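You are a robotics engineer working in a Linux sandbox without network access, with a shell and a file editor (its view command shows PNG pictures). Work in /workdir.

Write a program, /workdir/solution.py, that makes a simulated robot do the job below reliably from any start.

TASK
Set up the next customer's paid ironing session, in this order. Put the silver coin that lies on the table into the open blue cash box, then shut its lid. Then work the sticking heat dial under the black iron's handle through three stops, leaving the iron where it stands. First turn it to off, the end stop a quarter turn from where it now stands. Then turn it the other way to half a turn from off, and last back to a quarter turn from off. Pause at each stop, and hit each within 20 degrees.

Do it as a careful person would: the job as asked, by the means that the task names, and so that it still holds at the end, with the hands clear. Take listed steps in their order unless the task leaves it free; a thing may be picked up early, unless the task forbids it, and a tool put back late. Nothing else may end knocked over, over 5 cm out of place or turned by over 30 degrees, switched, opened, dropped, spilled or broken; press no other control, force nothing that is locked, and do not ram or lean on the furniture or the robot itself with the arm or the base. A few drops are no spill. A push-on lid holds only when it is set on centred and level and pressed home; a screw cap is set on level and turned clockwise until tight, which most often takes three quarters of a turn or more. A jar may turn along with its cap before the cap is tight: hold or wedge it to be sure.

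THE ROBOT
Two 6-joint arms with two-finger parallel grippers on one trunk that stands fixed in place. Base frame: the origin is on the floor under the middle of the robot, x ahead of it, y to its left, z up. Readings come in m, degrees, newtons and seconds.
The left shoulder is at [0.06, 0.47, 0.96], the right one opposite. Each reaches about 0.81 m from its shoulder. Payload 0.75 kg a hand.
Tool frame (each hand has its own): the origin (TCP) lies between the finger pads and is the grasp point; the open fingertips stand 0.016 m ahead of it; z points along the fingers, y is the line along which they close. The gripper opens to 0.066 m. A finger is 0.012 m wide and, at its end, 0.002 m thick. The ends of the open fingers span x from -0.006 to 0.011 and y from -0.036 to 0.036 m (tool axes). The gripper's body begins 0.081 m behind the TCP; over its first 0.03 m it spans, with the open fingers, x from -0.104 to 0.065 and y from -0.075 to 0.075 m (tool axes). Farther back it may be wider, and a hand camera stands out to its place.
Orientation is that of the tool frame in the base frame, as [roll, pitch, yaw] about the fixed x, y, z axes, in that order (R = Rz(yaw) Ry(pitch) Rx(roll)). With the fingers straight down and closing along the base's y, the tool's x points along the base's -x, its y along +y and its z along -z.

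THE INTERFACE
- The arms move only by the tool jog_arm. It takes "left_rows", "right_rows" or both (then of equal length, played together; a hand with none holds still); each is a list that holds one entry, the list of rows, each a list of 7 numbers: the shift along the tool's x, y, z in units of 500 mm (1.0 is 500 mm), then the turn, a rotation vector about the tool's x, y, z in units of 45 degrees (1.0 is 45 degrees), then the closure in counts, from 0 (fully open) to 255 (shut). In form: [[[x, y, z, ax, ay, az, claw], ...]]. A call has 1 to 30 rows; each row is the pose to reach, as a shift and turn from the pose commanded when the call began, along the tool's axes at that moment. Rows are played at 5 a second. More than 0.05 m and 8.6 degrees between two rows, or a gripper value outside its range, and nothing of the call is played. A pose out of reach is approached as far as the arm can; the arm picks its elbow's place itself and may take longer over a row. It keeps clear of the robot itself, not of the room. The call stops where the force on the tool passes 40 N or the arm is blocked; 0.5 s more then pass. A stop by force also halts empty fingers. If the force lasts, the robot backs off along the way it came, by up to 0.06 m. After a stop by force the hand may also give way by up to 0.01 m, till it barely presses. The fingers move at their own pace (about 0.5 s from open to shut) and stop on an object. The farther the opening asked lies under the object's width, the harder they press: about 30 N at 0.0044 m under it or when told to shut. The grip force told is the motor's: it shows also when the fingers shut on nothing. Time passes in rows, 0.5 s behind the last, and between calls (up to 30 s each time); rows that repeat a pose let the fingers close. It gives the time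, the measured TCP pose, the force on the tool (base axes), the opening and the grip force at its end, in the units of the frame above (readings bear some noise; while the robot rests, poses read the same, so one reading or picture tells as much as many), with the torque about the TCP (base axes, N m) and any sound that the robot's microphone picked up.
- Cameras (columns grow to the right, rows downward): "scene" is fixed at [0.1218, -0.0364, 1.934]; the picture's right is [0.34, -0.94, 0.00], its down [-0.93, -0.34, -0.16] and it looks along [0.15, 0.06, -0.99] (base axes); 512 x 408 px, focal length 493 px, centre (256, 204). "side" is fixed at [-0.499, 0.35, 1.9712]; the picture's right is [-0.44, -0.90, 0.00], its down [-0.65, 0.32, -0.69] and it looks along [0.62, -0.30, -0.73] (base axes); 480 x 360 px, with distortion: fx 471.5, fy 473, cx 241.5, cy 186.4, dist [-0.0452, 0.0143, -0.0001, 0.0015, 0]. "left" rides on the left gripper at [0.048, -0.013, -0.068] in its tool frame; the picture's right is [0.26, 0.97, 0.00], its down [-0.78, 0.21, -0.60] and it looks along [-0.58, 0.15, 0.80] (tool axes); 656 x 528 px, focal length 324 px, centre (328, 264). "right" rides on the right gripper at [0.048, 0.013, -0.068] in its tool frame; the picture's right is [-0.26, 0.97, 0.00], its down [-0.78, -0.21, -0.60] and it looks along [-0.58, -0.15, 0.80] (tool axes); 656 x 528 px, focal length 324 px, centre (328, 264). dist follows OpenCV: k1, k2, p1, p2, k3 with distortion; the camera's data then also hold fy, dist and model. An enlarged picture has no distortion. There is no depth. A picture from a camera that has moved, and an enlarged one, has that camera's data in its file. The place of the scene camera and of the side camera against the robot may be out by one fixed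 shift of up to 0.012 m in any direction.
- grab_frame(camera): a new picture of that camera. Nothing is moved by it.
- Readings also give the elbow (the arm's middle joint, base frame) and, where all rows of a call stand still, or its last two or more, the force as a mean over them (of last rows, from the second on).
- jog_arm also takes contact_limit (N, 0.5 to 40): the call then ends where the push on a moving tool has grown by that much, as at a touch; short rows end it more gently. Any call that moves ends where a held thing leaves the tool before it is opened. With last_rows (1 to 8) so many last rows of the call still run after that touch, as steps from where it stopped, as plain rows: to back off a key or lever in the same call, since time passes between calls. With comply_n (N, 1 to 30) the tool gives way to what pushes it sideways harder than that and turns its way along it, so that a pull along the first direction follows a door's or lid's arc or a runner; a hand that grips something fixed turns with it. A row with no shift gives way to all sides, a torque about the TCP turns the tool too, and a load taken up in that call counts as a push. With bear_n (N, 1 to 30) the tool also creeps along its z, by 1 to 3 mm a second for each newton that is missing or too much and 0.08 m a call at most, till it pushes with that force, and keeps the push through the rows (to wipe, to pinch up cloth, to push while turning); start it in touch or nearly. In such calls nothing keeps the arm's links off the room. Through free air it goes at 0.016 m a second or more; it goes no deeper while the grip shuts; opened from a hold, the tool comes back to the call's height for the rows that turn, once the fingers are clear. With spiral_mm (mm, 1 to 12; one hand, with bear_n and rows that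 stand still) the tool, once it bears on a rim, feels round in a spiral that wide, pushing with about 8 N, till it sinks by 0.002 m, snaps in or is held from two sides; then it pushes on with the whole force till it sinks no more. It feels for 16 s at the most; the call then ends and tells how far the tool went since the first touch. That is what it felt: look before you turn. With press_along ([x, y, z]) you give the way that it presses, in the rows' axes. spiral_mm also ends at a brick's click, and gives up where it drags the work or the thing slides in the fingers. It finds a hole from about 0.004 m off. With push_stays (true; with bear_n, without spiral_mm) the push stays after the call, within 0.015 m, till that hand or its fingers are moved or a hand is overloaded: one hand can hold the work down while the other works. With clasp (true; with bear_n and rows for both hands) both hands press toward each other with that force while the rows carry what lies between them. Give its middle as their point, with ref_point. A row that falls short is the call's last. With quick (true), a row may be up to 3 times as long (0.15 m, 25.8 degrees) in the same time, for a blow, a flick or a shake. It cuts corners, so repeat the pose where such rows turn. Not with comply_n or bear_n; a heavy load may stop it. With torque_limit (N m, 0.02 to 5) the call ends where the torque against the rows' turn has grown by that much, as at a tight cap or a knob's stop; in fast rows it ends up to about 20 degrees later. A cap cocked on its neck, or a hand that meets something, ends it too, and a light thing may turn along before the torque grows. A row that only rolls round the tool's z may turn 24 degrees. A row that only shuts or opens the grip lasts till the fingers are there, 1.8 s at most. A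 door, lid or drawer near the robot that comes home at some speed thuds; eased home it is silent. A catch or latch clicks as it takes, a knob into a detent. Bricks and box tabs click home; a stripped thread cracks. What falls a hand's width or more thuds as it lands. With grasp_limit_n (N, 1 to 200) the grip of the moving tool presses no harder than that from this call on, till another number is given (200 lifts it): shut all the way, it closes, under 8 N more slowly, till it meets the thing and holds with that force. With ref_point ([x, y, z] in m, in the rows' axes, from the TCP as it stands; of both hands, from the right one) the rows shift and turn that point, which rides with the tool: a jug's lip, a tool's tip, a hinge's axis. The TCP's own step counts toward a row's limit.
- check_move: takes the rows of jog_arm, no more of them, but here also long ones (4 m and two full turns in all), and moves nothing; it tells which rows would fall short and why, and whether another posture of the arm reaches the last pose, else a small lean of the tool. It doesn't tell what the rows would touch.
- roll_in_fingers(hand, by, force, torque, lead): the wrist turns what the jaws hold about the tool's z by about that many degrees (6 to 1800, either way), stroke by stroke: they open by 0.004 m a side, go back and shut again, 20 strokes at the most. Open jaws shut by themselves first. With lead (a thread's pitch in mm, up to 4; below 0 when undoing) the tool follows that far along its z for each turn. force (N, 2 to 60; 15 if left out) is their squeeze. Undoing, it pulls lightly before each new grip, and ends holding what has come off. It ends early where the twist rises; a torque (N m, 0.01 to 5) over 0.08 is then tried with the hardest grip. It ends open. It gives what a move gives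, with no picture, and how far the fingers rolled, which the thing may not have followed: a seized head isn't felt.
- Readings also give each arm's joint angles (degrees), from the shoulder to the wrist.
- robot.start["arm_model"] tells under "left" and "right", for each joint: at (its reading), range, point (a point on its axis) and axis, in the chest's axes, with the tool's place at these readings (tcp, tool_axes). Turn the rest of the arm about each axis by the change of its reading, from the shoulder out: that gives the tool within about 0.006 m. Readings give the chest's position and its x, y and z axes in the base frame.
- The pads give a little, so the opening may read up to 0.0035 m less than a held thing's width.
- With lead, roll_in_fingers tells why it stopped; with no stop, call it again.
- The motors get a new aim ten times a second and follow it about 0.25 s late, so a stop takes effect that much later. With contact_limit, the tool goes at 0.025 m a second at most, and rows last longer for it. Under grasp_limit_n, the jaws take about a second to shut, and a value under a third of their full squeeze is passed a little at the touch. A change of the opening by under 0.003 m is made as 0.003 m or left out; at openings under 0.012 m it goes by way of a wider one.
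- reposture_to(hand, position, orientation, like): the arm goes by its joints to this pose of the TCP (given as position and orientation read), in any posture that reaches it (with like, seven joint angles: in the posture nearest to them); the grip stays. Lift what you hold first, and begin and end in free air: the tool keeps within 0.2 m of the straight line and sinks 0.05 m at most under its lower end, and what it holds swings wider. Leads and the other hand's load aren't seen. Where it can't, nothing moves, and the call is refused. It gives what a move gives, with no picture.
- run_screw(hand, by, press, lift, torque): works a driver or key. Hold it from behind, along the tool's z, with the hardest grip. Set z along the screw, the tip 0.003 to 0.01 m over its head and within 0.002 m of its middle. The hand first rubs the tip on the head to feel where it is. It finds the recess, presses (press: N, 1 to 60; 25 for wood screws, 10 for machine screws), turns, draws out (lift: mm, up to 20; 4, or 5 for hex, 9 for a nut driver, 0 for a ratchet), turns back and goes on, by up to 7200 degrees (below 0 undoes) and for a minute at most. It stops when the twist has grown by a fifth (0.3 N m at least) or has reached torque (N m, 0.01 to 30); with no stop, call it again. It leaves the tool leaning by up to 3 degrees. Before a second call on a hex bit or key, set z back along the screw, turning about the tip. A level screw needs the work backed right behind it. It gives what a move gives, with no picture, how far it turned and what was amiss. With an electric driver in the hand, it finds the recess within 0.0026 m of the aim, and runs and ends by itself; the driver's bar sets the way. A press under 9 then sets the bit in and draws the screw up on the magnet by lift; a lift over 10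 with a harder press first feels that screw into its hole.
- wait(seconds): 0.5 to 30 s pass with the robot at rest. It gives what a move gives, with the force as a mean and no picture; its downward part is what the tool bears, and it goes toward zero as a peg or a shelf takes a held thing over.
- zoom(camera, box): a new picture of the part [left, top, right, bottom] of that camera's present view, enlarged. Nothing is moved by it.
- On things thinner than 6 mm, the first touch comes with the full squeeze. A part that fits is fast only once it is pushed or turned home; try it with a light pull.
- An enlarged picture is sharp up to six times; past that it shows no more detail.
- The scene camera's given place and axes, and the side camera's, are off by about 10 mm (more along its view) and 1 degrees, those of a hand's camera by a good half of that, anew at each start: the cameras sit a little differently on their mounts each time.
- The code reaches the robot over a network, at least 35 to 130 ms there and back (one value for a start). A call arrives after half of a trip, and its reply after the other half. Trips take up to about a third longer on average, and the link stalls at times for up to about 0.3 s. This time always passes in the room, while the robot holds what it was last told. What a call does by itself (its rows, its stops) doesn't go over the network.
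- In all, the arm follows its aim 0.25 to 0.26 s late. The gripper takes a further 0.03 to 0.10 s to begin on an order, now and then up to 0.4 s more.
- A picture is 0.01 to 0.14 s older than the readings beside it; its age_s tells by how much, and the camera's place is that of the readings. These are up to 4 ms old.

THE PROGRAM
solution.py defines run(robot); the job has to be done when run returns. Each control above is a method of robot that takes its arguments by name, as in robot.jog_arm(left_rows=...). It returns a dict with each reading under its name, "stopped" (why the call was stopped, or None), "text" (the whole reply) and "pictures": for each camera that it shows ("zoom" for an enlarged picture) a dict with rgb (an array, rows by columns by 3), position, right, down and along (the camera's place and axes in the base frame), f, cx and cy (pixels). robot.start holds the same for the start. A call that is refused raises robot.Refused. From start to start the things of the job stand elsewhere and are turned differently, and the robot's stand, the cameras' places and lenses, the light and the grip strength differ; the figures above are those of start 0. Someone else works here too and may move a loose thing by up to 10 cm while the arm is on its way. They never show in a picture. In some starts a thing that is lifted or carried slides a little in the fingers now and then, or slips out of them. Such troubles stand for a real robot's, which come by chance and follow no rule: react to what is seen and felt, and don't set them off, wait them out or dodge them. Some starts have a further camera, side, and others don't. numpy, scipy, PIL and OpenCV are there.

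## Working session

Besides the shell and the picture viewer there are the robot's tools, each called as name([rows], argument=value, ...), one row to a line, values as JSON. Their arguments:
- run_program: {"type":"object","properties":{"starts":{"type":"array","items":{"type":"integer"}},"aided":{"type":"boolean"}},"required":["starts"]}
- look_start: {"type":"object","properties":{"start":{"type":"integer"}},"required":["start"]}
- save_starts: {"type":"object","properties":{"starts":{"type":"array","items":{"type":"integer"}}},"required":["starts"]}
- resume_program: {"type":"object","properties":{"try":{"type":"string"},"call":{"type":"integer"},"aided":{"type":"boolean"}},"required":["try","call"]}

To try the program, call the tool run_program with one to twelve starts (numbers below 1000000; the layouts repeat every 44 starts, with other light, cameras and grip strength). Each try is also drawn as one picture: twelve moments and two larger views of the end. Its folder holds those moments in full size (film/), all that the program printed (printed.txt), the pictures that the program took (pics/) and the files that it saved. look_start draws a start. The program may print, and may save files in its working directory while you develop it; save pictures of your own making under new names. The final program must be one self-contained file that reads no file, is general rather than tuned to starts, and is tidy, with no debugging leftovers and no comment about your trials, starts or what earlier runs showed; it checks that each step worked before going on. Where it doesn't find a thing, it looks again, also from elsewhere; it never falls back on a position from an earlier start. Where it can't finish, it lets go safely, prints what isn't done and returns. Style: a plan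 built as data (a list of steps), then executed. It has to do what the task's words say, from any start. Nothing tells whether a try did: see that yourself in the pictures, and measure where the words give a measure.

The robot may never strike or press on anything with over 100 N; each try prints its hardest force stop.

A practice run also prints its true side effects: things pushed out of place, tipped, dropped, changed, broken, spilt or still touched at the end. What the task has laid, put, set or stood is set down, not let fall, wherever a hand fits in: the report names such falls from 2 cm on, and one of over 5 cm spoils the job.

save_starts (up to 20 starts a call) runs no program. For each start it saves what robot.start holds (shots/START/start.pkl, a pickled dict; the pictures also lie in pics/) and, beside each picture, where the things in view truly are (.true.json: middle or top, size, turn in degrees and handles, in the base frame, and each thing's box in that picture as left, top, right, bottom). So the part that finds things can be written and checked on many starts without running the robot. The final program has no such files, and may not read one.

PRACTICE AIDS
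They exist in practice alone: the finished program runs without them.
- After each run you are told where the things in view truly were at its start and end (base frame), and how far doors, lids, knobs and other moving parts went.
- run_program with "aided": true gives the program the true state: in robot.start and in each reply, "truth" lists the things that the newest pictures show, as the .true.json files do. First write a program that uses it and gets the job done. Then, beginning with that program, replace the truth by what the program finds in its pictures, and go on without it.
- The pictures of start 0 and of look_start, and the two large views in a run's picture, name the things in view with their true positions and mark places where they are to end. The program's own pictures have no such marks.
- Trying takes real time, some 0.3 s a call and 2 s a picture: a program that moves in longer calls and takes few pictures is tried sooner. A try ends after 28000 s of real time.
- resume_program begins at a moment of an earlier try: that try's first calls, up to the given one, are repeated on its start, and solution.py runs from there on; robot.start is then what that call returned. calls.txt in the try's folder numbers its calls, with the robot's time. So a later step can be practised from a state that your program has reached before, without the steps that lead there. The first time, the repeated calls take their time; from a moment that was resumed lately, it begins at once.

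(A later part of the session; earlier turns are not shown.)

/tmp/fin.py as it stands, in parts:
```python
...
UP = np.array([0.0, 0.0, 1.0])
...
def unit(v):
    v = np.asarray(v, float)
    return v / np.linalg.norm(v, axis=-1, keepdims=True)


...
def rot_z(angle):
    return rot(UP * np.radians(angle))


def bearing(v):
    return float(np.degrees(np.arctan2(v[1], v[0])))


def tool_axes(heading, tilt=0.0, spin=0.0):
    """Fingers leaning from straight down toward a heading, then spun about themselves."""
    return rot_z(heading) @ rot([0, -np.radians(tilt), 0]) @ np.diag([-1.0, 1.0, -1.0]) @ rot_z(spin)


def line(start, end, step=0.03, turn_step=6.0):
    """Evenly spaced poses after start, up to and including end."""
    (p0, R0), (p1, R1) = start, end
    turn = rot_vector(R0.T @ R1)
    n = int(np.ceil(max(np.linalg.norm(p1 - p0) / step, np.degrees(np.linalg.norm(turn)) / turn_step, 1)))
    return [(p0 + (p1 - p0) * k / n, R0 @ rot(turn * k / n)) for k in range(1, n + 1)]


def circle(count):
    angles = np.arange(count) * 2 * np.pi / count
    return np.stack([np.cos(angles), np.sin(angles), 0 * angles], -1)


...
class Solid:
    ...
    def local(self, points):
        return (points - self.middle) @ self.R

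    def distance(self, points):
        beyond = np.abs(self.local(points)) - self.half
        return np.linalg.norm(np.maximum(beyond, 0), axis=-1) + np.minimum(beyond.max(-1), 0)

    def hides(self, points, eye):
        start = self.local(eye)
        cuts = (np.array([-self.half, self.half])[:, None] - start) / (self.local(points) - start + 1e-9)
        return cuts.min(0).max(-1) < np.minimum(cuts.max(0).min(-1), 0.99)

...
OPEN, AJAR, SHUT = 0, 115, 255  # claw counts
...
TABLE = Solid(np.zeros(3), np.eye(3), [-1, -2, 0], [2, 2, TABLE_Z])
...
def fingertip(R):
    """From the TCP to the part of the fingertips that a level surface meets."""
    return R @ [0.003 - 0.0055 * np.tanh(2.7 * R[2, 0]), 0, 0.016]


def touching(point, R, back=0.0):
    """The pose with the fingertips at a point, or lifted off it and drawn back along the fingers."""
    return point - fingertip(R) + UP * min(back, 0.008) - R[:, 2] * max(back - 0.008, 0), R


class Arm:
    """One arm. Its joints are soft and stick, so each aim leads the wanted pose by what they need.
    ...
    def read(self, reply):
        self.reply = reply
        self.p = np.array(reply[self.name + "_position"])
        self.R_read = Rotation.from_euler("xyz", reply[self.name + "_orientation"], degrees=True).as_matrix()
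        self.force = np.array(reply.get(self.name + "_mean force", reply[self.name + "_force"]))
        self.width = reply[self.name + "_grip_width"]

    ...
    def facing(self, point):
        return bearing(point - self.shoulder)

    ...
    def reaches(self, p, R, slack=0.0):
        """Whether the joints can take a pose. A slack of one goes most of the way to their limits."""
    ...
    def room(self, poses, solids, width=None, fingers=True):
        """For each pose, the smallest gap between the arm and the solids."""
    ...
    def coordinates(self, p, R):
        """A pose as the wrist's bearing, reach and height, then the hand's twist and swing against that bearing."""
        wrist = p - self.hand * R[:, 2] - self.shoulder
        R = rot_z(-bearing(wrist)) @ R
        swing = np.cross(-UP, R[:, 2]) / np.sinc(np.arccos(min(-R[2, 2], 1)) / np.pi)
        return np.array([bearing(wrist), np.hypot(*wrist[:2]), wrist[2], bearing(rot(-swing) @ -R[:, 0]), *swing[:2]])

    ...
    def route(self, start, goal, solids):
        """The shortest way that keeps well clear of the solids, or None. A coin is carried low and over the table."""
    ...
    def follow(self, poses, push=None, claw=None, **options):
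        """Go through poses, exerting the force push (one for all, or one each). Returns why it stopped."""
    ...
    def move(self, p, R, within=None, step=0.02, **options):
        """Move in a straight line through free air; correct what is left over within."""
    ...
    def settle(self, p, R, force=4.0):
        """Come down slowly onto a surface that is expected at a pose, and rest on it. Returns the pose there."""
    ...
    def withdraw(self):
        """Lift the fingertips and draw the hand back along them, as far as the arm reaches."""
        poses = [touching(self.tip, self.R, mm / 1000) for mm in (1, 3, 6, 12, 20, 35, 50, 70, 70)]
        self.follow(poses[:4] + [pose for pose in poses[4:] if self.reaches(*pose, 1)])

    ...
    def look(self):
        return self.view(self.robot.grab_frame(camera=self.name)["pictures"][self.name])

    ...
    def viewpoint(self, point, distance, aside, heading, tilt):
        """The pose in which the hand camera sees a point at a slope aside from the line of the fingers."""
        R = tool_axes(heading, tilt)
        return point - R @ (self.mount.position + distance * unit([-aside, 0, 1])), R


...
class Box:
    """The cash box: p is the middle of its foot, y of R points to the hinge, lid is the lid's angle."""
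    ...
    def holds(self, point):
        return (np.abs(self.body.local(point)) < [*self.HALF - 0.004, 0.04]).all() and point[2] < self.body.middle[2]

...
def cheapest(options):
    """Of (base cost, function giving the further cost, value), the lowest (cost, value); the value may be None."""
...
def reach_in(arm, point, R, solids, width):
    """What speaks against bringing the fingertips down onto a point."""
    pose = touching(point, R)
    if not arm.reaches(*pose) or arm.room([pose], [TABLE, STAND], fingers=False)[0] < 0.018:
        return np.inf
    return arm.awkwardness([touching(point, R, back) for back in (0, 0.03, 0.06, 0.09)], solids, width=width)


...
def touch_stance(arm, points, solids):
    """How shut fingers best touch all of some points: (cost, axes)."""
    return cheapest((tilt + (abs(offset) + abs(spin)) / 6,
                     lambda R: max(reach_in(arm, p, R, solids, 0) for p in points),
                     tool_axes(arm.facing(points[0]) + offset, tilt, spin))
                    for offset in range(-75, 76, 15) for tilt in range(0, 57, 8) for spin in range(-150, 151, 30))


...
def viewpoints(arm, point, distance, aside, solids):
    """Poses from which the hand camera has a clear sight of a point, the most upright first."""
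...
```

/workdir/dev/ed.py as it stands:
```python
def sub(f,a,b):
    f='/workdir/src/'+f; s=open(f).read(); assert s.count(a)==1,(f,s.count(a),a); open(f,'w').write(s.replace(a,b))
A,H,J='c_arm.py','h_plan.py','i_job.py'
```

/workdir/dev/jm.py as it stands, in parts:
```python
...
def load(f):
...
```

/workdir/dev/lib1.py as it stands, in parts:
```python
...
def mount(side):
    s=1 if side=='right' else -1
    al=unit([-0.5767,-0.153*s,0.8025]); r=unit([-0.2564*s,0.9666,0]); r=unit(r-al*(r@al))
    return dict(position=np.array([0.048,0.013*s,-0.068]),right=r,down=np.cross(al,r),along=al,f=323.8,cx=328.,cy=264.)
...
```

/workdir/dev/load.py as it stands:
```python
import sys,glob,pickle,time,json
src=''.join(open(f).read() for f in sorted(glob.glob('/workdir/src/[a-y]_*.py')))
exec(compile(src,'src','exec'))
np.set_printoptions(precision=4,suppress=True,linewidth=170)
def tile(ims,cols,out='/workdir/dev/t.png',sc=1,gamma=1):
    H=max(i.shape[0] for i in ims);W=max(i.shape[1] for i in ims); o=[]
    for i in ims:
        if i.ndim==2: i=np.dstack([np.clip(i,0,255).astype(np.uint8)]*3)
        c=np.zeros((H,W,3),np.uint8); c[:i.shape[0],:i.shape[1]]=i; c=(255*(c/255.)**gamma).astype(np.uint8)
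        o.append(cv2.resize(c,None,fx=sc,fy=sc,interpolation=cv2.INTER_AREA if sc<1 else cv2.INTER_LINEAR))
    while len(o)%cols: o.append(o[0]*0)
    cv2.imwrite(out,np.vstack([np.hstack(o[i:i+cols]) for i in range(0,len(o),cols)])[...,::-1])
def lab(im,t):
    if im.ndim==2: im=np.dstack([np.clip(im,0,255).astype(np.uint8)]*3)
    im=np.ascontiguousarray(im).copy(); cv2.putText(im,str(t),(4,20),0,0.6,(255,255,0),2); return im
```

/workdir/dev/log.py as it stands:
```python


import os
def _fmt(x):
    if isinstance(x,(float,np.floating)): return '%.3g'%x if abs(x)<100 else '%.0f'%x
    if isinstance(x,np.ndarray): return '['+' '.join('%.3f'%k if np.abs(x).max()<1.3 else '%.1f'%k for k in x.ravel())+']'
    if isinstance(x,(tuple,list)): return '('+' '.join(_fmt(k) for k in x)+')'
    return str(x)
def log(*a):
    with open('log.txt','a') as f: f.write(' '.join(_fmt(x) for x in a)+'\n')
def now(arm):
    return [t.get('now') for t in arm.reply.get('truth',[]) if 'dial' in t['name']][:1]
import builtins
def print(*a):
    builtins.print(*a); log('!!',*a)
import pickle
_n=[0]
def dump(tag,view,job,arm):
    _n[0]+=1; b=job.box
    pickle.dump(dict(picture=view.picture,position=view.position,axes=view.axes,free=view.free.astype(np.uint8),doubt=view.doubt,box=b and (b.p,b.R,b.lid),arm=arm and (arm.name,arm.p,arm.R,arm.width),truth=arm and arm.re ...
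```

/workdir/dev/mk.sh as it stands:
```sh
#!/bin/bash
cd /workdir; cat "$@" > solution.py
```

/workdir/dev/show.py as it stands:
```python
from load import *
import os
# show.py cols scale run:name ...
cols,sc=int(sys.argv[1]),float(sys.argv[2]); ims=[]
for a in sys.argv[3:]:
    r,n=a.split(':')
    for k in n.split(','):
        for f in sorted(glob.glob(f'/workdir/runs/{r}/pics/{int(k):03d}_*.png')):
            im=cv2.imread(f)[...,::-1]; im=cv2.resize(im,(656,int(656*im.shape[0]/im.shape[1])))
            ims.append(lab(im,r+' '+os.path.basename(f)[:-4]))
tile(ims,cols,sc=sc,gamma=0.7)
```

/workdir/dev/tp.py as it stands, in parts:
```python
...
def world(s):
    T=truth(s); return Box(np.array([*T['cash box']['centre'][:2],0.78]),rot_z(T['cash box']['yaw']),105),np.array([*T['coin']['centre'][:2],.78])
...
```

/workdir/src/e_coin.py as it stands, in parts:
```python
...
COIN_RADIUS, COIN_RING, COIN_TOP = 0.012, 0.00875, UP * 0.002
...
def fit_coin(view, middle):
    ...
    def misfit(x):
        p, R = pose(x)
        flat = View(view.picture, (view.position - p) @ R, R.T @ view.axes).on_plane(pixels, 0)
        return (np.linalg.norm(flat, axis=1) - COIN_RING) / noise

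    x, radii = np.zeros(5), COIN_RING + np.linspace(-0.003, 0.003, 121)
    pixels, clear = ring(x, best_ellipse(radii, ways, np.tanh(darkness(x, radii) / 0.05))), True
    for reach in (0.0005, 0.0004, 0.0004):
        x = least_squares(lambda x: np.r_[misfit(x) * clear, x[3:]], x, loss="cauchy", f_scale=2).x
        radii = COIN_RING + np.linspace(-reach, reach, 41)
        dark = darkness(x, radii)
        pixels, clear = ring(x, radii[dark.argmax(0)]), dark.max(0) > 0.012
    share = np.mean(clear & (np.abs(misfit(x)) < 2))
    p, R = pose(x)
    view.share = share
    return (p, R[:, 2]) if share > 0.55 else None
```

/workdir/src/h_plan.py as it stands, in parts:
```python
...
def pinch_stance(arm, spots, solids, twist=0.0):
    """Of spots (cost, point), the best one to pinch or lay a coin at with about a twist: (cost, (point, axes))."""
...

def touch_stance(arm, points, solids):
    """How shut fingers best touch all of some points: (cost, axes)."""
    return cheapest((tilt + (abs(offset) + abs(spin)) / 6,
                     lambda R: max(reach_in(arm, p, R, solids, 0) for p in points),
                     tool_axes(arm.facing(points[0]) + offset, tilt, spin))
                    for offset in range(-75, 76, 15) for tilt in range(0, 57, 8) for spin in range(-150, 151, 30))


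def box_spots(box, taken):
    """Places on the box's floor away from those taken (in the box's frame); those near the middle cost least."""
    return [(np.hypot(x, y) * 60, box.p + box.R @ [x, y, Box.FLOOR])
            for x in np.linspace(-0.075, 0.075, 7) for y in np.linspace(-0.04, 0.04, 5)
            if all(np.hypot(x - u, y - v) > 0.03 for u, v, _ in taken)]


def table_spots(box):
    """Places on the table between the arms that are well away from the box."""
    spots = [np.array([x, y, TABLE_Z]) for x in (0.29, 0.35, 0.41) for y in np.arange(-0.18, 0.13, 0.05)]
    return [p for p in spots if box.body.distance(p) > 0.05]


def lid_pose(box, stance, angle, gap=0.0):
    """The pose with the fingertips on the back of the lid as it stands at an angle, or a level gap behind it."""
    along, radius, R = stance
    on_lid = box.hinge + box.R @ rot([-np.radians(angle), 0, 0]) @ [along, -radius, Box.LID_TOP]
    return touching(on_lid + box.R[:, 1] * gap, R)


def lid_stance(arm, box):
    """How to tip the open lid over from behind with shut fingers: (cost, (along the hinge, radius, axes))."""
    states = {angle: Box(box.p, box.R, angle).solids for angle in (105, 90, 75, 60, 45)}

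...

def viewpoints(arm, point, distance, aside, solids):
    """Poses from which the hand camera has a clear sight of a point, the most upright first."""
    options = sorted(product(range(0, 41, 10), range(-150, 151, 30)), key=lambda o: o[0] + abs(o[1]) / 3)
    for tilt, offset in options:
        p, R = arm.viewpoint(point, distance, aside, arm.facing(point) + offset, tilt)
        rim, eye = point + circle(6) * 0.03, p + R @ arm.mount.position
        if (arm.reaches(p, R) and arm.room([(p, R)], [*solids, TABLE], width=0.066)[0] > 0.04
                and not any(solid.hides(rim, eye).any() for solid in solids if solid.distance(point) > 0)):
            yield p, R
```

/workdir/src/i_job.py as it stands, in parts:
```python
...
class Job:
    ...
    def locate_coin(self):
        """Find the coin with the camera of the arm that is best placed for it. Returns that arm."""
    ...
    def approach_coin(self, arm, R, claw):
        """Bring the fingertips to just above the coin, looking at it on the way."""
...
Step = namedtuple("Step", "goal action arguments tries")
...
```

```bash
cd /workdir; ls runs/043_start140/pics | grep png | head -24 | tr '\n' ' '; sed -n 28,52p runs/043_start140/calls.txt | tr '\n' ';'
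```

```text
000_left.png 000_right.png 000_scene.png 000_side.png 004_zoom.png 005_zoom.png 006_zoom.png 009_left.png 012_zoom.png 017_zoom.png 019_zoom.png 021_zoom.png 025_zoom.png 036_left.png 039_zoom.png 044_zoom.png 049_zoom.png 051_zoom.png 063_left.png 066_zoom.png 072_zoom.png 075_zoom.png 079_zoom.png 090_left.png 28 60.2 s grab_frame;29 67.2 s jog_arm;30 67.2 s zoom;31 80.2 s jog_arm;32 86.6 s jog_arm;33 86.7 s zoom;34 93.7 s jog_arm;35 94.6 s jog_arm;36 95.7 s jog_arm;37 95.8 s zoom;38 97.5 s jog_arm;39 97.5 s zoom;40 99.2 s jog_arm;41 100.4 s jog_arm;42 101.3 s jog_arm;43 103.9 s jog_arm;44 108.5 s jog_arm;45 110.8 s jog_arm;46 119.4 s jog_arm;47 122.5 s jog_arm;48 122.6 s grab_frame;49 129.9 s jog_arm;50 130.0 s zoom;51 137.4 s jog_arm;52 144.0 s jog_arm;
```

```bash
cd /workdir/dev; python3 show.py 3 0.7 043_start140:39,44,49,51,66,79
```

```text
(no output)
```

View /workdir/dev/t.png

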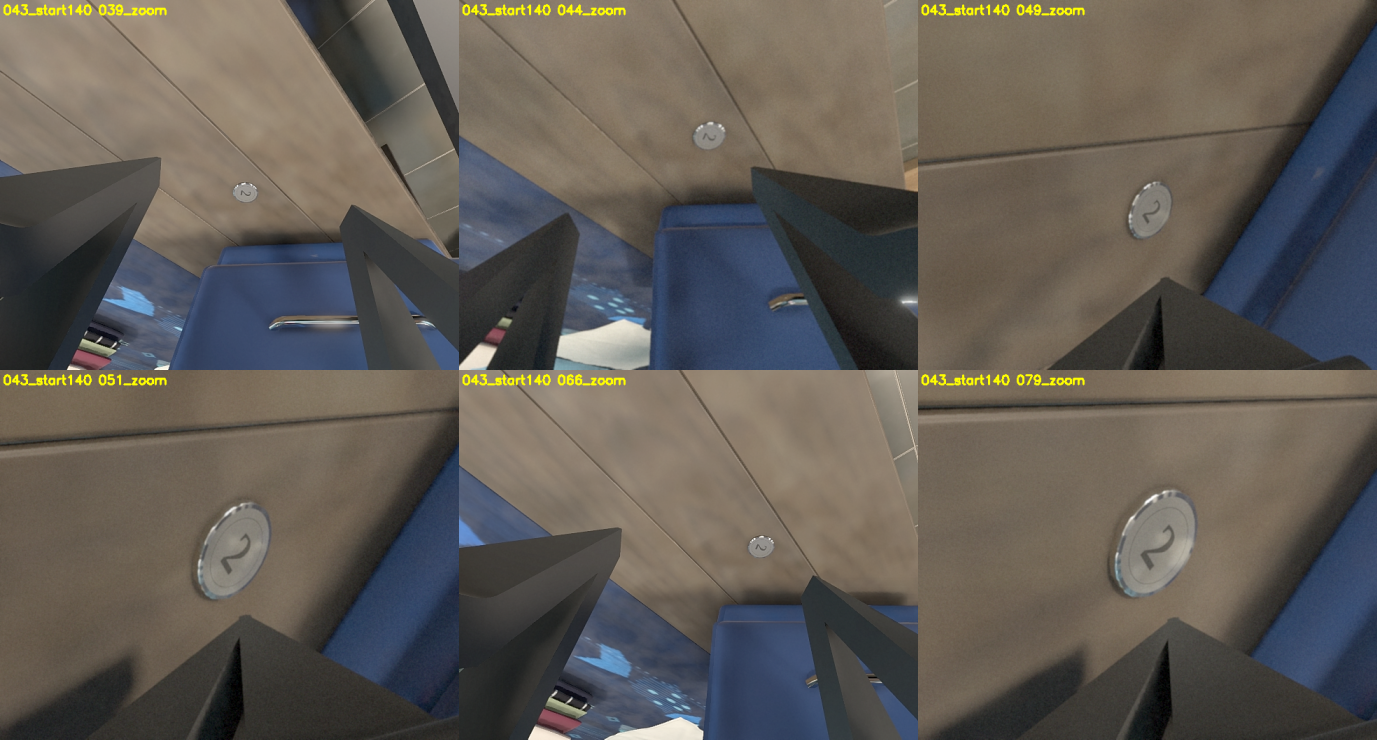

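```bash
cd /workdir; cat > dev/test_drag.py <<'EOF'


def _truth(arm):
    arm.look()
    c=[t for t in arm.reply.get('truth',[]) if t['name']=='coin']
    return c
def _try(job):
    arm=job.locate_coin()
    sign=1
    for tilt,spin,direction,force in [(0,0,180,3),(24,0,180,3),(48,0,180,3),(24,90,180,3),(48,90,180,3),(48,90,0,3),(48,60,180,3),(48,90,90,3),(48,90,180,7),(32,150,180,3),(48,120,180,3),(40,30,90,3)]:
        h=arm.facing(job.coin); R=tool_axes(h,tilt,spin)
        if reach_in(arm,job.coin,R,job.solids,0)==np.inf:
            R=tool_axes(h,tilt,-spin)
            if reach_in(arm,job.coin,R,job.solids,0)==np.inf: log('skip',tilt,spin); continue
        job.approach_coin(arm,R,SHUT)
        c0=job.coin
        arm.move(*touching(job.coin,R,0.008),within=0.002,step=0.008)
        p,_=arm.settle(*touching(job.coin+COIN_TOP,R))
        rest=(arm.tip-c0)*1000
        way=rot_z(h+direction)[:,0]*0.012
        arm.follow(line((p,R),(p+way,R),0.004)+[(p+way,R)],push=-UP*force)
        went=(arm.tip-c0)*1000-rest
        arm.withdraw()
        job.coin=c0+way/2
        job.approach_coin(arm,R,SHUT)
        log('DRAG',tilt,spin,direction,force,'rest',rest.round(1),'tip went',went.round(1),'coin went',((job.coin-c0)*1000).round(1))
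        arm.withdraw()
PLAN=PLAN[:2]+[Step("test",_try,(),1),PLAN[-1]]
EOF
dev/mk.sh src/[a-i]_*.py dev/log.py dev/test_drag.py
```

```text
(no output)
```

run_program(starts=[138,86], aided=true)

```text
start 138: the program ran to its end; ended at 96 s after 61 calls; force stops 0; side effects: none; picture: runs/044_start138/film.png
truly, at the start (base frame, m): coin middle [0.455, -0.124, 0.781], turned -100.0 degrees; cash box middle [0.44, 0.16, 0.806], turned 29.0 degrees; cash box lid middle [0.377, 0.273, 0.914], turned to 105.0 degrees (shut 0.0, open 105.0); iron's heat dial middle [0.644, -0.172, 0.832], turned to 90.0 degrees (shut 0.0, open 270.0); coin middle [0.387, 0.136, 0.785], turned 38.0 degrees
truly, at the end (base frame, m): coin middle [0.43, -0.147, 0.781], turned -100.0 degrees; cash box middle [0.44, 0.16, 0.806], turned 29.0 degrees; cash box lid middle [0.377, 0.273, 0.914], turned to 105.0 degrees (shut 0.0, open 105.0); iron's heat dial middle [0.644, -0.172, 0.832], turned to 90.0 degrees (shut 0.0, open 270.0)
truly, parts that move: cash box lid turns from 0 (shut) to 105 (open) degrees: 105 at the start, 105 to 105 on the way, 105 at the end; iron's heat dial turns from 0 (shut) to 270 (open) degrees: 90 at the start, 90 to 90 on the way, 90 at the end
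Done.

start 86: the program ran to its end; ended at 42 s after 16 calls; force stops 0; side effects: none; picture: runs/044_start86/film.png
truly, at the start (base frame, m): coin middle [0.419, -0.098, 0.781], turned -82.0 degrees; cash box middle [0.359, 0.197, 0.806], turned -23.0 degrees; cash box lid middle [0.41, 0.316, 0.914], turned to 105.0 degrees (shut 0.0, open 105.0); iron's heat dial middle [0.572, -0.178, 0.832], turned to 90.0 degrees (shut 0.0, open 270.0); coin middle [0.308, 0.224, 0.785], turned -14.0 degrees; iron middle [0.581, -0.189, 0.834], turned -53.0 degrees
truly, at the end (base frame, m): coin middle [0.361, -0.16, 0.781], turned -80.0 degrees; cash box middle [0.359, 0.197, 0.806], turned -23.0 degrees; cash box lid middle [0.41, 0.316, 0.914], turned to 105.0 degrees (shut 0.0, open 105.0); iron's heat dial middle [0.572, -0.178, 0.832], turned to 90.0 degrees (shut 0.0, open 270.0)
truly, parts that move: cash box lid turns from 0 (shut) to 105 (open) degrees: 105 at the start, 105 to 105 on the way, 105 at the end; iron's heat dial turns from 0 (shut) to 270 (open) degrees: 90 at the start, 90 to 90 on the way, 90 at the end
Trying to test: the coin is not where it was.
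Not done: test; take the hands clear.
```

```bash
cd /workdir; grep -h "DRAG\|skip\|!!" runs/044*/log.txt
```

```text
DRAG 0 0 180 3 rest [1.0 0.1 1.9] tip went [-9.7 -8.4 0.0] coin went [-8.9 -8.4 0.2]
DRAG 24 0 180 3 rest [0.1 0.8 2.2] tip went [-9.6 -9.0 0.0] coin went [-9.2 -8.6 -0.0]
skip 48 0
DRAG 24 90 180 3 rest [-0.7 -1.1 2.0] tip went [-7.4 -6.5 0.2] coin went [-7.5 -6.7 -0.2]
skip 48 90
skip 48 90
skip 48 60
skip 48 90
skip 48 90
skip 32 150
skip 48 120
skip 40 30
!! Done.
skip 0 0
skip 24 0
skip 48 0
!! Trying to test: the coin is not where it was.
!! Not done: test; take the hands clear.
```

```bash
cd /workdir/dev; cat > /tmp/t.py <<'EOF'
from load import *
import pickle
class R_: pass
r=R_(); r.start=pickle.load(open('/workdir/shots/8/start.pkl','rb'))
arm=Arm(r,'right'); box=Box(np.array([0.368,0.308,0.78]),rot_z(142),105)
coin=np.array([0.348,0.135,0.787]); way=np.array([0,-0.08,0])
c,R=touch_stance(arm,[coin+way*s for s in (0,.5,1)],box.solids)
print(c,R.round(2),'tilt',np.degrees(np.arccos(-R[2,2])),'heading',bearing(R[:,2]),arm.facing(coin))
EOF
python3 /tmp/t.py; cat load.py; sed -n 44,60p ../runs/043_start140/calls.txt | head -3; ls ../shots | head -60 | tr '\n' ' '
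```

```text
import sys,glob,pickle,time,json
src=''.join(open(f).read() for f in sorted(glob.glob('/workdir/src/[a-y]_*.py')))
exec(compile(src,'src','exec'))
np.set_printoptions(precision=4,suppress=True,linewidth=170)
def tile(ims,cols,out='/workdir/dev/t.png',sc=1,gamma=1):
    H=max(i.shape[0] for i in ims);W=max(i.shape[1] for i in ims); o=[]
    for i in ims:
        if i.ndim==2: i=np.dstack([np.clip(i,0,255).astype(np.uint8)]*3)
        c=np.zeros((H,W,3),np.uint8); c[:i.shape[0],:i.shape[1]]=i; c=(255*(c/255.)**gamma).astype(np.uint8)
        o.append(cv2.resize(c,None,fx=sc,fy=sc,interpolation=cv2.INTER_AREA if sc<1 else cv2.INTER_LINEAR))
    while len(o)%cols: o.append(o[0]*0)
    cv2.imwrite(out,np.vstack([np.hstack(o[i:i+cols]) for i in range(0,len(o),cols)])[...,::-1])
def lab(im,t):
    if im.ndim==2: im=np.dstack([np.clip(im,0,255).astype(np.uint8)]*3)
    im=np.ascontiguousarray(im).copy(); cv2.putText(im,str(t),(4,20),0,0.6,(255,255,0),2); return im
44 108.5 s jog_arm
45 110.8 s jog_arm
46 119.4 s jog_arm
0 1 10 11 12 13 132 14 15 16 17 18 19 2 20 21 22 23 24 25 26 27 28 29 3 30 31 32 33 34 35 36 37 38 39 4 40 41 42 43 44 45 5 6 7 8 88 89 9 Traceback (most recent call last):
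  File "/tmp/t.py", line 1, in <module>
    from load import *
ModuleNotFoundError: No module named 'load'
```

```bash
cd /workdir/dev; PYTHONPATH=. python3 /tmp/t.py
```

```text
Traceback (most recent call last):
  File "/tmp/t.py", line 1, in <module>
    from load import *
  File "/workdir/dev/load.py", line 3, in <module>
    exec(compile(src,'src','exec'))
    ~~~~^^^^^^^^^^^^^^^^^^^^^^^^^^^
  File "src", line 8, in <module>
    if i.ndim==2: i=np.dstack([np.clip(i,0,255).astype(np.uint8)]*3)
    ^^
ModuleNotFoundError: No module named 'cv2'
```

```bash
cd /workdir/dev; PYTHONPATH=.:$PYTHONPATH python3 /tmp/t.py
```

```text
68.88602511452754 [[-0.91 -0.39  0.13]
 [-0.17  0.66  0.73]
 [-0.37  0.64 -0.67]] tilt 48.0 heading 79.55172890441327 64.55172890441327
```

```bash
cd /workdir; python3 - <<'EOF'
s=open('dev/test_drag.py').read()
s=s.replace("    arm=job.locate_coin()\n","    job.handicap[job.arms[0]]=500\n    arm=job.locate_coin()\n")
s=s.replace("[(0,0,180,3),(24,0,180,3),(48,0,180,3),(24,90,180,3),(48,90,180,3),(48,90,0,3),(48,60,180,3),(48,90,90,3),(48,90,180,7),(32,150,180,3),(48,120,180,3),(40,30,90,3)]","[(48,60,180,3),(48,60,0,3),(48,90,180,3),(48,90,0,3),(48,60,180,7),(48,60,90,3),(48,30,0,3),(48,0,180,3),(40,60,180,3),(32,60,0,3),(40,90,180,3),(32,90,0,3),(48,120,180,3)]")
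open('dev/test_drag.py','w').write(s)
EOF
dev/mk.sh src/[a-i]_*.py dev/log.py dev/test_drag.py
```

```text
(no output)
```

run_program(starts=[144], aided=true)

```text
start 144: the program ran to its end; ended at 76 s after 45 calls; force stops 0; side effects: none; picture: runs/045_start144/film.png
truly, at the start (base frame, m): coin middle [0.306, 0.104, 0.781], turned -13.0 degrees; cash box middle [0.366, 0.312, 0.806], turned -128.0 degrees; cash box lid middle [0.468, 0.232, 0.914], turned to 105.0 degrees (shut 0.0, open 105.0); iron's heat dial middle [0.583, -0.176, 0.832], turned to 90.0 degrees (shut 0.0, open 270.0); coin middle [0.406, 0.354, 0.785], turned -119.0 degrees
truly, at the end (base frame, m): coin middle [0.317, 0.126, 0.781], turned -14.0 degrees; cash box middle [0.366, 0.312, 0.806], turned -128.0 degrees; cash box lid middle [0.468, 0.232, 0.914], turned to 105.0 degrees (shut 0.0, open 105.0); iron's heat dial middle [0.583, -0.176, 0.832], turned to 90.0 degrees (shut 0.0, open 270.0)
truly, parts that move: cash box lid turns from 0 (shut) to 105 (open) degrees: 105 at the start, 105 to 105 on the way, 105 at the end; iron's heat dial turns from 0 (shut) to 270 (open) degrees: 90 at the start, 90 to 90 on the way, 90 at the end
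Done.
```

```bash
cd /workdir; grep -h "DRAG\|skip\|!!" runs/045*/log.txt
```

```text
skip 48 60
skip 48 60
skip 48 90
skip 48 90
skip 48 60
skip 48 60
skip 48 30
skip 48 0
skip 40 60
DRAG 32 60 0 3 rest [0.7 0.1 2.9] tip went [5.0 10.7 0.5] coin went [5.9 10.7 0.1]
skip 40 90
DRAG 32 90 0 3 rest [-1.0 0.7 2.6] tip went [4.8 10.8 0.1] coin went [4.9 11.4 0.2]
skip 48 120
!! Done.
```

```bash
cd /workdir; python3 - <<'EOF'
s=open('dev/test_drag.py').read()
a=s.index("        h=arm.facing"); b=s.index("        job.approach_coin")
s=s[:a]+"""        o=[(reach_in(arm,job.coin,tool_axes(arm.facing(job.coin)+d,tilt,k*spin),job.solids,0)+abs(d)/10,arm.facing(job.coin)+d,k) for d in range(-60,61,15) for k in (1,-1)]
        c,h,k=min(o)
        if c==np.inf: log('skip',tilt,spin); continue
        R=tool_axes(h,tilt,k*spin)
"""+s[b:]
open('dev/test_drag.py','w').write(s)
EOF
dev/mk.sh src/[a-i]_*.py dev/log.py dev/test_drag.py
```

```text
(no output)
```

run_program(starts=[136], aided=true)

```text
start 136: the program ran to its end; ended at 148 s after 100 calls; force stops 0; side effects: none; picture: runs/046_start136/film.png
truly, at the start (base frame, m): coin middle [0.292, -0.023, 0.781], turned 109.0 degrees; cash box middle [0.354, 0.295, 0.806], turned 7.0 degrees; cash box lid middle [0.337, 0.424, 0.914], turned to 105.0 degrees (shut 0.0, open 105.0); iron's heat dial middle [0.57, -0.194, 0.832], turned to 90.0 degrees (shut 0.0, open 270.0); coin middle [0.296, 0.293, 0.785], turned 17.0 degrees
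truly, at the end (base frame, m): coin middle [0.296, -0.029, 0.781], turned 107.0 degrees; cash box middle [0.354, 0.295, 0.806], turned 7.0 degrees; cash box lid middle [0.337, 0.424, 0.914], turned to 105.0 degrees (shut 0.0, open 105.0); iron's heat dial middle [0.57, -0.194, 0.832], turned to 90.0 degrees (shut 0.0, open 270.0)
truly, parts that move: cash box lid turns from 0 (shut) to 105 (open) degrees: 105 at the start, 105 to 105 on the way, 105 at the end; iron's heat dial turns from 0 (shut) to 270 (open) degrees: 90 at the start, 90 to 90 on the way, 90 at the end
Done.
```

```bash
cd /workdir; grep -h "DRAG\|skip\|!!" runs/046*/log.txt
```

```text
DRAG 48 60 180 3 rest [0.9 -0.5 2.7] tip went [-1.2 -13.1 -2.0] coin went [-0.100 0.300 -0.400]
skip 48 60
skip 48 90
skip 48 90
skip 48 60
skip 48 60
skip 48 30
skip 48 0
DRAG 40 60 180 3 rest [2.0 1.4 3.2] tip went [-0.7 -12.6 -0.1] coin went [-0.6 -13.1 -0.3]
DRAG 32 60 0 3 rest [-1.1 1.6 2.5] tip went [2.6 9.8 0.7] coin went [2.5 9.3 0.6]
DRAG 40 90 180 3 rest [-0.6 0.6 2.4] tip went [-0.2 -11.5 -0.3] coin went [-0.4 -11.2 -0.1]
DRAG 32 90 0 3 rest [0.7 0.5 1.6] tip went [1.9 9.7 0.6] coin went [2.4 9.5 -0.2]
skip 48 120
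!! Done.
```

```bash
cd /workdir/dev; cat tp.py; python3 -c "
import json
d=json.load(open('/workdir/shots/8/pics/000_scene.true.json'))
print(json.dumps(d)[:1500])"; grep -h "STOP" ../runs/0[2-4]*/log.txt | grep -c .; for f in $(grep -l "held thing left" ../runs/*/log.txt); do echo $f $(grep -m1 STOP $f | cut -c1-70); done
```

```text
from tb import *
r=FR(); r.start=pickle.load(open('/workdir/shots/1/start.pkl','rb')); arms=[Arm(r,'left'),Arm(r,'right')]
def world(s):
    T=truth(s); return Box(np.array([*T['cash box']['centre'][:2],0.78]),rot_z(T['cash box']['yaw']),105),np.array([*T['coin']['centre'][:2],.78])
if __name__=='__main__':
  for s in [int(k) for k in sys.argv[1:]] or range(1,44):
    box,C=world(s); t=time.time(); o=''
    for a in arms:
        c,st=pinch_stance(a,[(0,C)],box.solids); c2,st2=pinch_stance(a,box_spots(box,[]),box.solids)
        o+=' %s %.0f+%.0f'%(a.name[0].upper(),c,c2)
        if st2 and c2<76:
            if not st or c>75: c,st=pinch_stance(a,[(0,p) for p in table_spots(box)],box.solids)
            if not st: continue
            _,st2=pinch_stance(a,box_spots(box,[]),box.solids,a.coordinates(*touching(*st))[3])
            a.claw=SHUT; a.width=0.023; t=time.time()
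            P=a.route(touching(*st,0.05),touching(*st2,0.08),box.solids)
            if P is None: o+=' NOROUTE'; continue
            z=np.array([p[2] for p,_ in P]); over=np.array([box.body.distance(np.r_[p[:2],0.8])<0 for p,_ in P])
            o+=' [n%d z%.3f over%d room%.0f x%.2f %.1fs]'%(len(P),z.max(),over.sum(),a.room(P,box.solids).min()*1e3,min(p[0] for p,_ in P),time.time()-t)
    print(s,o)
{"time_s": 0.0, "things": [{"name": "coin", "centre": [0.298, 0.07, 0.781], "size": [0.024, 0.024, 0.002], "yaw": 21.0, "tilt": 0, "foot_top_z": [0.78, 0.782], "box": [274, 220, 284, 230]}, {"name": "cash box", "centre": [0.369, 0.307, 0.806], "size": [0.25, 0.168, 0.053], "yaw": 144.0, "tilt": 0, "foot_top_z": [0.78, 0.833], "box": [231, 280, 350, 377]}, {"name": "cash box lid", "centre": [0.293, 0.201, 0.914], "handles": [[0.289, 0.196, 1.0]], "moves": "turns", "axis": [0.81, -0.58, 0.0], "pivot": [0.319, 0.237, 0.834], "now": 105.0, "shut_open": [0.0, 105.0], "box": [248, 248, 371, 304]}, {"name": "iron's heat dial", "centre": [0.6, -0.267, 0.832], "handles": [[0.6, -0.267, 0.833]], "moves": "turns", "axis": [0.0, 0.0, 1.0], "pivot": [0.6, -0.267, 0.828], "now": 90.0, "shut_open": [0.0, 270.0], "box": [107, 139, 127, 154]}, {"name": "coin", "centre": [0.413, 0.269, 0.785], "size": [0.024, 0.024, 0.002], "yaw": 154.0, "tilt": 0, "foot_top_z": [0.784, 0.786], "box": [262, 313, 272, 323]}, {"name": "iron rest", "centre": [0.56, 0.6, 0.793], "size": [0.27, 0.136, 0.026], "yaw": -90.0, "tilt": 0, "foot_top_z": [0.78, 0.806]}]}
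11
../runs/026_start13/log.txt
../runs/026_start18/log.txt
../runs/029_start17/log.txt STOP t: 100.7 | left_position: [0.2735, -0.0258, 1.0785] | left_orient
../runs/029_start41/log.txt STOP t: 52.8 | left_position: [0.3084, 0.2096, 0.9146] | left_orientat
../runs/029_start8/log.txt STOP t: 43.6 | left_position: [0.2997, 0.056, 0.8422] | left_orientati
../runs/030_start15/log.txt STOP t: 44.5 | left_position: [0.42, 0.3086, 0.8531] | left_orientatio
../runs/031_start25/log.txt STOP t: 50.5 | left_position: [0.2869, -0.0424, 0.8792] | left_orienta
../runs/043_start140/log.txt STOP t: 52.9 | left_position: [0.3471, 0.1403, 1.0372] | left_orientat
../runs/043_start46/log.txt STOP t: 116.2 | left_position: [0.4226, 0.0486, 0.819] | left_orientat
../runs/043_start85/log.txt STOP t: 57.2 | left_position: [0.3226, 0.1869, 0.8575] | left_orientat
../runs/043_start87/log.txt STOP t: 47.6 | left_position: [0.3853, 0.0402, 0.8687] | left_orientat
```

```bash
cd /workdir/dev; sed -i 's/for offset in range(-75, 76, 15) for tilt in range(0, 57, 8) for spin in range(-150, 151, 30))/for offset in range(-75, 76, 15) for tilt in range(0, 41, 8) for spin in range(-150, 151, 30))/' ../src/h_plan.py; cat > land.py <<'EOF'
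from tp import *
def carry(s):
    box,C=world(s); best=None
    for a in arms:
        c,st=pinch_stance(a,[(0,C)],box.solids); c2,st2=pinch_stance(a,box_spots(box,[]),box.solids)
        if not st2: continue
        extra=0
        if not st or c>75: c,st=pinch_stance(a,[(0,p) for p in table_spots(box)],box.solids); extra=60
        if st and (best is None or c+c2+extra<best[0]): best=(c+c2+extra,a,st)
    _,a,st=best
    spots=[(c+np.linalg.norm(p-st[0])*100,p) for c,p in box_spots(box,[])]
    _,st2=pinch_stance(a,spots,box.solids,a.coordinates(*touching(*st))[3])
    a.claw=SHUT; a.width=0.023
    P=a.route(touching(*st,0.05),touching(*st2,0.072),box.solids); a.claw=OPEN; a.width=0.066
    return box,[p+fingertip(R) for p,R in P]
def landing(box,p):
    x,y,_=box.body.local(p); hx,hy=Box.HALF
    if abs(x)<hx-0.004 and abs(y)<hy-0.004:
        return box.p+box.R@[np.clip(x,-hx+0.021,hx-0.021),np.clip(y,-hy+0.021,hy-0.021),0.004]
    if abs(x)<hx+0.013 and abs(y)<hy+0.013:
        if hx-abs(x)<hy-abs(y): x=np.sign(x)*(hx+0.013)
        else: y=np.sign(y)*(hy+0.013)
    return box.p+box.R@[x,y,0]
if __name__=='__main__':
  out={}
  for s in [int(k) for k in sys.argv[1:]] or range(1,44):
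    box,P=carry(s); out[s]=[(p,landing(box,p)) for p in P]
    print(s,len(P),'z %.3f'%max(p[2] for p in P),flush=True)
  pickle.dump(out,open('/tmp/land.pkl','wb'))
EOF
python3 land.py | tr '\n' ';'
cat > land2.py <<'EOF'
from land import *
L=pickle.load(open('/tmp/land.pkl','rb'))
for s in [int(k) for k in sys.argv[1:]]:
    box,_=world(s); o=''; last=None
    for p,c in L[s]:
        if last is not None and np.linalg.norm(c-last)<0.012: o+=k; continue
        last=c; inside=box.holds(c)
        if min(pinch_stance(a,[(0,c)],box.solids)[0] for a in arms)<=75: k='.'
        else:
            k='X'
            for a in arms:
                spots=[(np.linalg.norm(q-c)*200,q) for q in ([q for _,q in box_spots(box,[])] if inside else table_spots(box))]
                _,t=pinch_stance(a,spots,box.solids)
                if not t: continue
                d=(t[0]-c)*[1,1,0]; way=unit(d)*min(0.08,np.linalg.norm(d))
                if touch_stance(a,[c+way*f for f in (0,.5,1)],box.solids)[1] is not None: k='d'; break
            if k=='X' and min(pinch_stance(a,[(0,c)],box.solids)[0] for a in arms)<np.inf: k='p'
        if inside: k={'.':',','d':'D','X':'#','p':'P'}[k]
        o+=k
    print(s,o,flush=True)
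EOF
(python3 land2.py $(seq 1 2 43) > /tmp/l1.txt &  python3 land2.py $(seq 2 2 43) > /tmp/l2.txt; wait); sort -n /tmp/l1.txt /tmp/l2.txt
```

```text
1 42 z 1.024;2 12 z 0.859;3 54 z 1.024;4 13 z 0.856;5 11 z 0.859;6 12 z 0.859;7 27 z 0.984;8 38 z 1.024;9 12 z 0.859;10 28 z 0.859;11 16 z 0.859;12 47 z 0.984;13 26 z 0.894;14 20 z 0.934;15 16 z 0.856;16 13 z 0.859;17 44 z 1.024;18 29 z 0.859;19 12 z 0.859;20 26 z 1.024;21 11 z 0.859;22 23 z 0.894;23 12 z 0.859;24 39 z 1.024;25 15 z 0.859;26 21 z 0.859;27 18 z 0.859;28 13 z 0.859;29 18 z 0.859;30 20 z 0.859;31 11 z 0.859;32 25 z 1.024;33 27 z 0.859;34 18 z 0.894;35 35 z 0.859;36 18 z 0.894;37 17 z 0.894;38 53 z 0.984;39 10 z 0.859;40 31 z 1.024;41 18 z 0.859;42 14 z 0.859;43 13 z 0.859;
Still running in the background as job /tmp/bash_jobs.1000/591fdb654aa1 (pid 9412).
```

```bash
sort -n /tmp/l1.txt /tmp/l2.txt
```

```text
1 ..........................ddXXX#D,,,,,,,,,
2 .....ddP,,,,
3 .......................................dXX#DD,,,,,,,,,
4 ........X#,,,
5 ....XDD,,,,
6 ....dX#DD,,,
7 .............dX#DDD,,,,,,,,
8 ..............dddXXXXX##DD,,,,,,,,,,,,
9 ....dX#DD,,,
10 .........ddXXX####,,,,,,,,,,
11 .........X#DD,,,
12 ..................................d#DD,,,,,,,,,
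13 ............ddX###,,,,,,,,
14 ...........dX#DDDD,,
15 ..........dX#,,,
16 .....XDD,,,,,
17 ............................ddXXX#D,,,,,,,,,
18 .........ddXXX####DD,,,,,,,,,
19 .....XX#D,,,
20 ..........dd##DD,,,,,,,,,,
21 ....dX#,,,,
22 .........XX##DD,,,,,,,,
23 .....dX#,,,,
24 ........................dXXX#D,,,,,,,,,
25 ........X#D,,,,
26 ..............XDDD,,,
27 ..........dXDD,,,,
28 .......X#,,,,
29 ........dX##DD,,,,
30 ...........dX##,,,,,
31 ....dX#D,,,
32 ..........dXX#DD,,,,,,,,,
33 .....................X#D,,,
34 .........XD,,,,,,,
35 ............................d##,,,,
36 ..........XDD,,,,,
37 ........dX#D,,,,,
38 ........................................d##DD,,,,,,,,
39 ....d#D,,,
40 ..............dddXXX#DD,,,,,,,,
41 ..........dX#D,,,,
42 .......X#D,,,,
43 .......X#D,,,
```

```bash
cd /workdir/dev; cat > /tmp/e.py <<'EOF'
from ed import *
def cut(f,a,b,new=''):
    f='/workdir/src/'+f; s=open(f).read(); i=s.index(a); j=s.index(b,i) if b else len(s); open(f,'w').write(s[:i]+new+s[j:])
cut(H,'def touch_stance','def box_spots','''def touch_stance(arm, points, solids):
    """How shut fingers best touch all of some points, steeply enough for their pads to bear: (cost, axes)."""
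    return cheapest((tilt + abs(twist) / 6 + abs(offset) / 12,
                     lambda R: max(reach_in(arm, p, R, solids, 0) for p in points),
                     tool_axes(arm.facing(points[0]) + offset, tilt, offset - twist))
                    for tilt in range(0, 41, 8) for offset in (range(-180, 180, 20) if tilt else [0])
                    for twist in range(-150, 151, 30))


def drag_stance(arm, coin, spots, solids):
    """How to draw a coin toward one of some spots: (cost, (where to touch it from its middle, way, axes))."""
    def clearance(points):
        return np.min([solid.distance(points) for solid in solids])

    def further(end):
        cost, found[tuple(end)] = touch_stance(arm, [touch + (end - coin) * share for share in (0, 0.5, 1)], solids)
        return cost

    touch, found = max(coin + circle(12) * 0.006, key=clearance), {}
    spots = [(np.linalg.norm(p - coin) * 200, p) for p in spots
             if clearance(np.linspace(coin, p, 12)[1:]) > min(clearance(coin), 0.02)]
    _, target = pinch_stance(arm, spots, solids)
    if target is None:
        return np.inf, None
    way = (target[0] - coin) * [1, 1, 0]
    way *= 0.08 / max(np.linalg.norm(way), 0.08)
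    cost, R = touch_stance(arm, [touch + way * share for share in (0, 0.5, 1)], solids)
    return cost, (touch - coin, way, R) if cost < np.inf else None


''')
cut(H,'    def further(end):','    touch, found')
sub(H,'''touch, found = max(coin + circle(12) * 0.006, key=clearance), {}''','''touch = max(coin + circle(12) * 0.006, key=clearance)''')
cut(H,'def viewpoints',None,'''def viewpoints(arm, point, distance, aside, solids):
    """Poses from which the hand camera sees a point: those with the clearest sight first, then the most upright."""
    around, found = point + np.vstack([circle(8) * 0.03, circle(8) * 0.012]), []
    around = around[np.min([solid.distance(around) for solid in solids], axis=0) > 0]
    for tilt, offset in product(range(0, 41, 10), range(-150, 151, 30)):
        p, R = arm.viewpoint(point, distance, aside, arm.facing(point) + offset, tilt)
        if arm.reaches(p, R) and arm.room([(p, R)], [*solids, TABLE], width=0.066)[0] > 0.04:
            hidden = np.any([solid.hides(around, p + R @ arm.mount.position) for solid in solids], axis=0)
            found.append((hidden.sum(), tilt + abs(offset) / 3, (p, R)))
    return [pose for *_, pose in sorted(found, key=lambda option: option[:2])]
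''')
sub('e_coin.py','''x, loss="cauchy", f_scale=2).x''','''x, bounds=(-15, 15), loss="cauchy", f_scale=2).x''')
EOF
python3 -c "import sys; sys.path.insert(0,'.'); exec(open('/tmp/e.py').read())"; cat > land2.py <<'EOF'
from land import *
L=pickle.load(open('/tmp/land.pkl','rb'))
for s in [int(k) for k in sys.argv[1:]]:
    box,_=world(s); o=''; last=None
    for p,c in L[s]:
        if last is not None and np.linalg.norm(c-last)<0.012: o+=k; continue
        last=c; inside=box.holds(c)
        if min(w.distance(c) for w in box.walls)>(0.045 if inside else 0.07): k='.'
        elif min(pinch_stance(a,[(0,c)],box.solids)[0] for a in arms)<=75: k='.'
        else:
            k='X'
            for a in arms:
                if drag_stance(a,c,[q for _,q in box_spots(box,[])] if inside else table_spots(box),box.solids)[1]: k='d'; break
            if k=='X' and min(pinch_stance(a,[(0,c)],box.solids)[0] for a in arms)<np.inf: k='p'
        if inside: k={'.':',','d':'D','X':'#','p':'P'}[k]
        o+=k
    print(s,o.strip('.,'),flush=True)
EOF
(python3 land2.py $(seq 1 2 43) > /tmp/l1.txt &  python3 land2.py $(seq 2 2 43) > /tmp/l2.txt; wait); sort -n /tmp/l1.txt /tmp/l2.txt | tr '\n' ';'; cat coinset.py
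```

```text
1 dXXDD;2 ddD;3 ddX#DD;4 d#;5 dDD;6 dd#D;7 ddDDD;8 ddXXXXXDDDD;9 ddDDD;10 dddddDDDD;11 dDD;12 d#DD;13 dddDDD;14 ddDDDDD;15 dd#;16 dDD;17 XXXDD;18 dddddDDDDDD;19 dd#D;20 dd##D;21 dd#;22 ddDDDD;23 dd#;24 dXXDD;25 d#D;26 dDD;27 ddDD;28 d#;29 ddDDD;30 ddDD;31 dd#D;32 ddX#DD;33 d#D;34 dD;35 dDD;36 dDD;37 ddDD;38 d##D;39 d#D;40 dXXXDD;41 ddDD;42 d#D;43 d#D;from load import *
import os
def loadview(f):
    j=json.load(open(f[:-4]+'.json')); j['rgb']=cv2.imread(f)[...,::-1].copy(); return View(j)
if __name__=='__main__':
  out=[]
  for r in sorted(glob.glob('/workdir/runs/029_*')+glob.glob('/workdir/runs/026_*')):
    n=0
    for f in sorted(glob.glob(r+'/pics/*_zoom.png')):
        v=loadview(f)
        if v.position[2]>1.2 or v.position[0]>0.47 : continue
        c=v.on_plane(v.size/2,0.782)
        if not 0<(c-v.position)@v.axes[:,2]<0.35: continue
        d=silver_discs(v,c,0.05,COIN_SCALES)
        if not d or d[0][0]<0.2: continue
        face=fit_coin(v,d[0][1])
        out.append((f,d[0][0],d[0][1],v.scale(d[0][1]),v.share)); n+=1
        if n>=9: break
    print(r[-11:],' '.join('%.2f/%d/%.2f'%(o[1],o[3]/1000,o[4]) for o in out[len(out)-n:]))
  pickle.dump(out,open('/workdir/dev/coinset.pkl','wb'))
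```

```bash
cd /workdir/dev; cat > /tmp/e.py <<'EOF'
from ed import *
sub(H,'''    if target is None:
        return np.inf, None
    way = (target[0] - coin) * [1, 1, 0]
    way *= 0.08 / max(np.linalg.norm(way), 0.08)
    cost, R = touch_stance(arm, [touch + way * share for share in (0, 0.5, 1)], solids)
    return cost, (touch - coin, way, R) if cost < np.inf else None
''','''    for longest in (0.08, 0.03) if target else ():
        way = (target[0] - coin) * [1, 1, 0]
        way *= longest / max(np.linalg.norm(way), longest)
        cost, R = touch_stance(arm, [touch + way * share for share in (0, 0.5, 1)], solids)
        if R is not None:
            return cost, (touch - coin, way, R)
    return np.inf, None
''')
EOF
python3 -c "import sys; sys.path.insert(0,'.'); exec(open('/tmp/e.py').read())"; (python3 land2.py 1 4 8 15 20 23 25 31 33 39 42 > /tmp/l1.txt &  python3 land2.py 3 6 12 17 19 21 24 28 32 38 40 43 > /tmp/l2.txt; wait); sort -n /tmp/l1.txt /tmp/l2.txt | tr '\n' ';'
```

```text
1 dXXDD;3 ddX#DD;4 dD;6 ddDD;8 ddXXXXXDDDD;12 dDDD;15 ddD;17 XXXDD;19 ddDD;20 ddDDD;21 ddD;23 ddD;24 dXXDD;25 dDD;28 dD;31 ddDD;32 ddX#DD;33 dDD;38 d##D;39 dDD;40 dXXXDD;42 dDD;43 dDD;
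```

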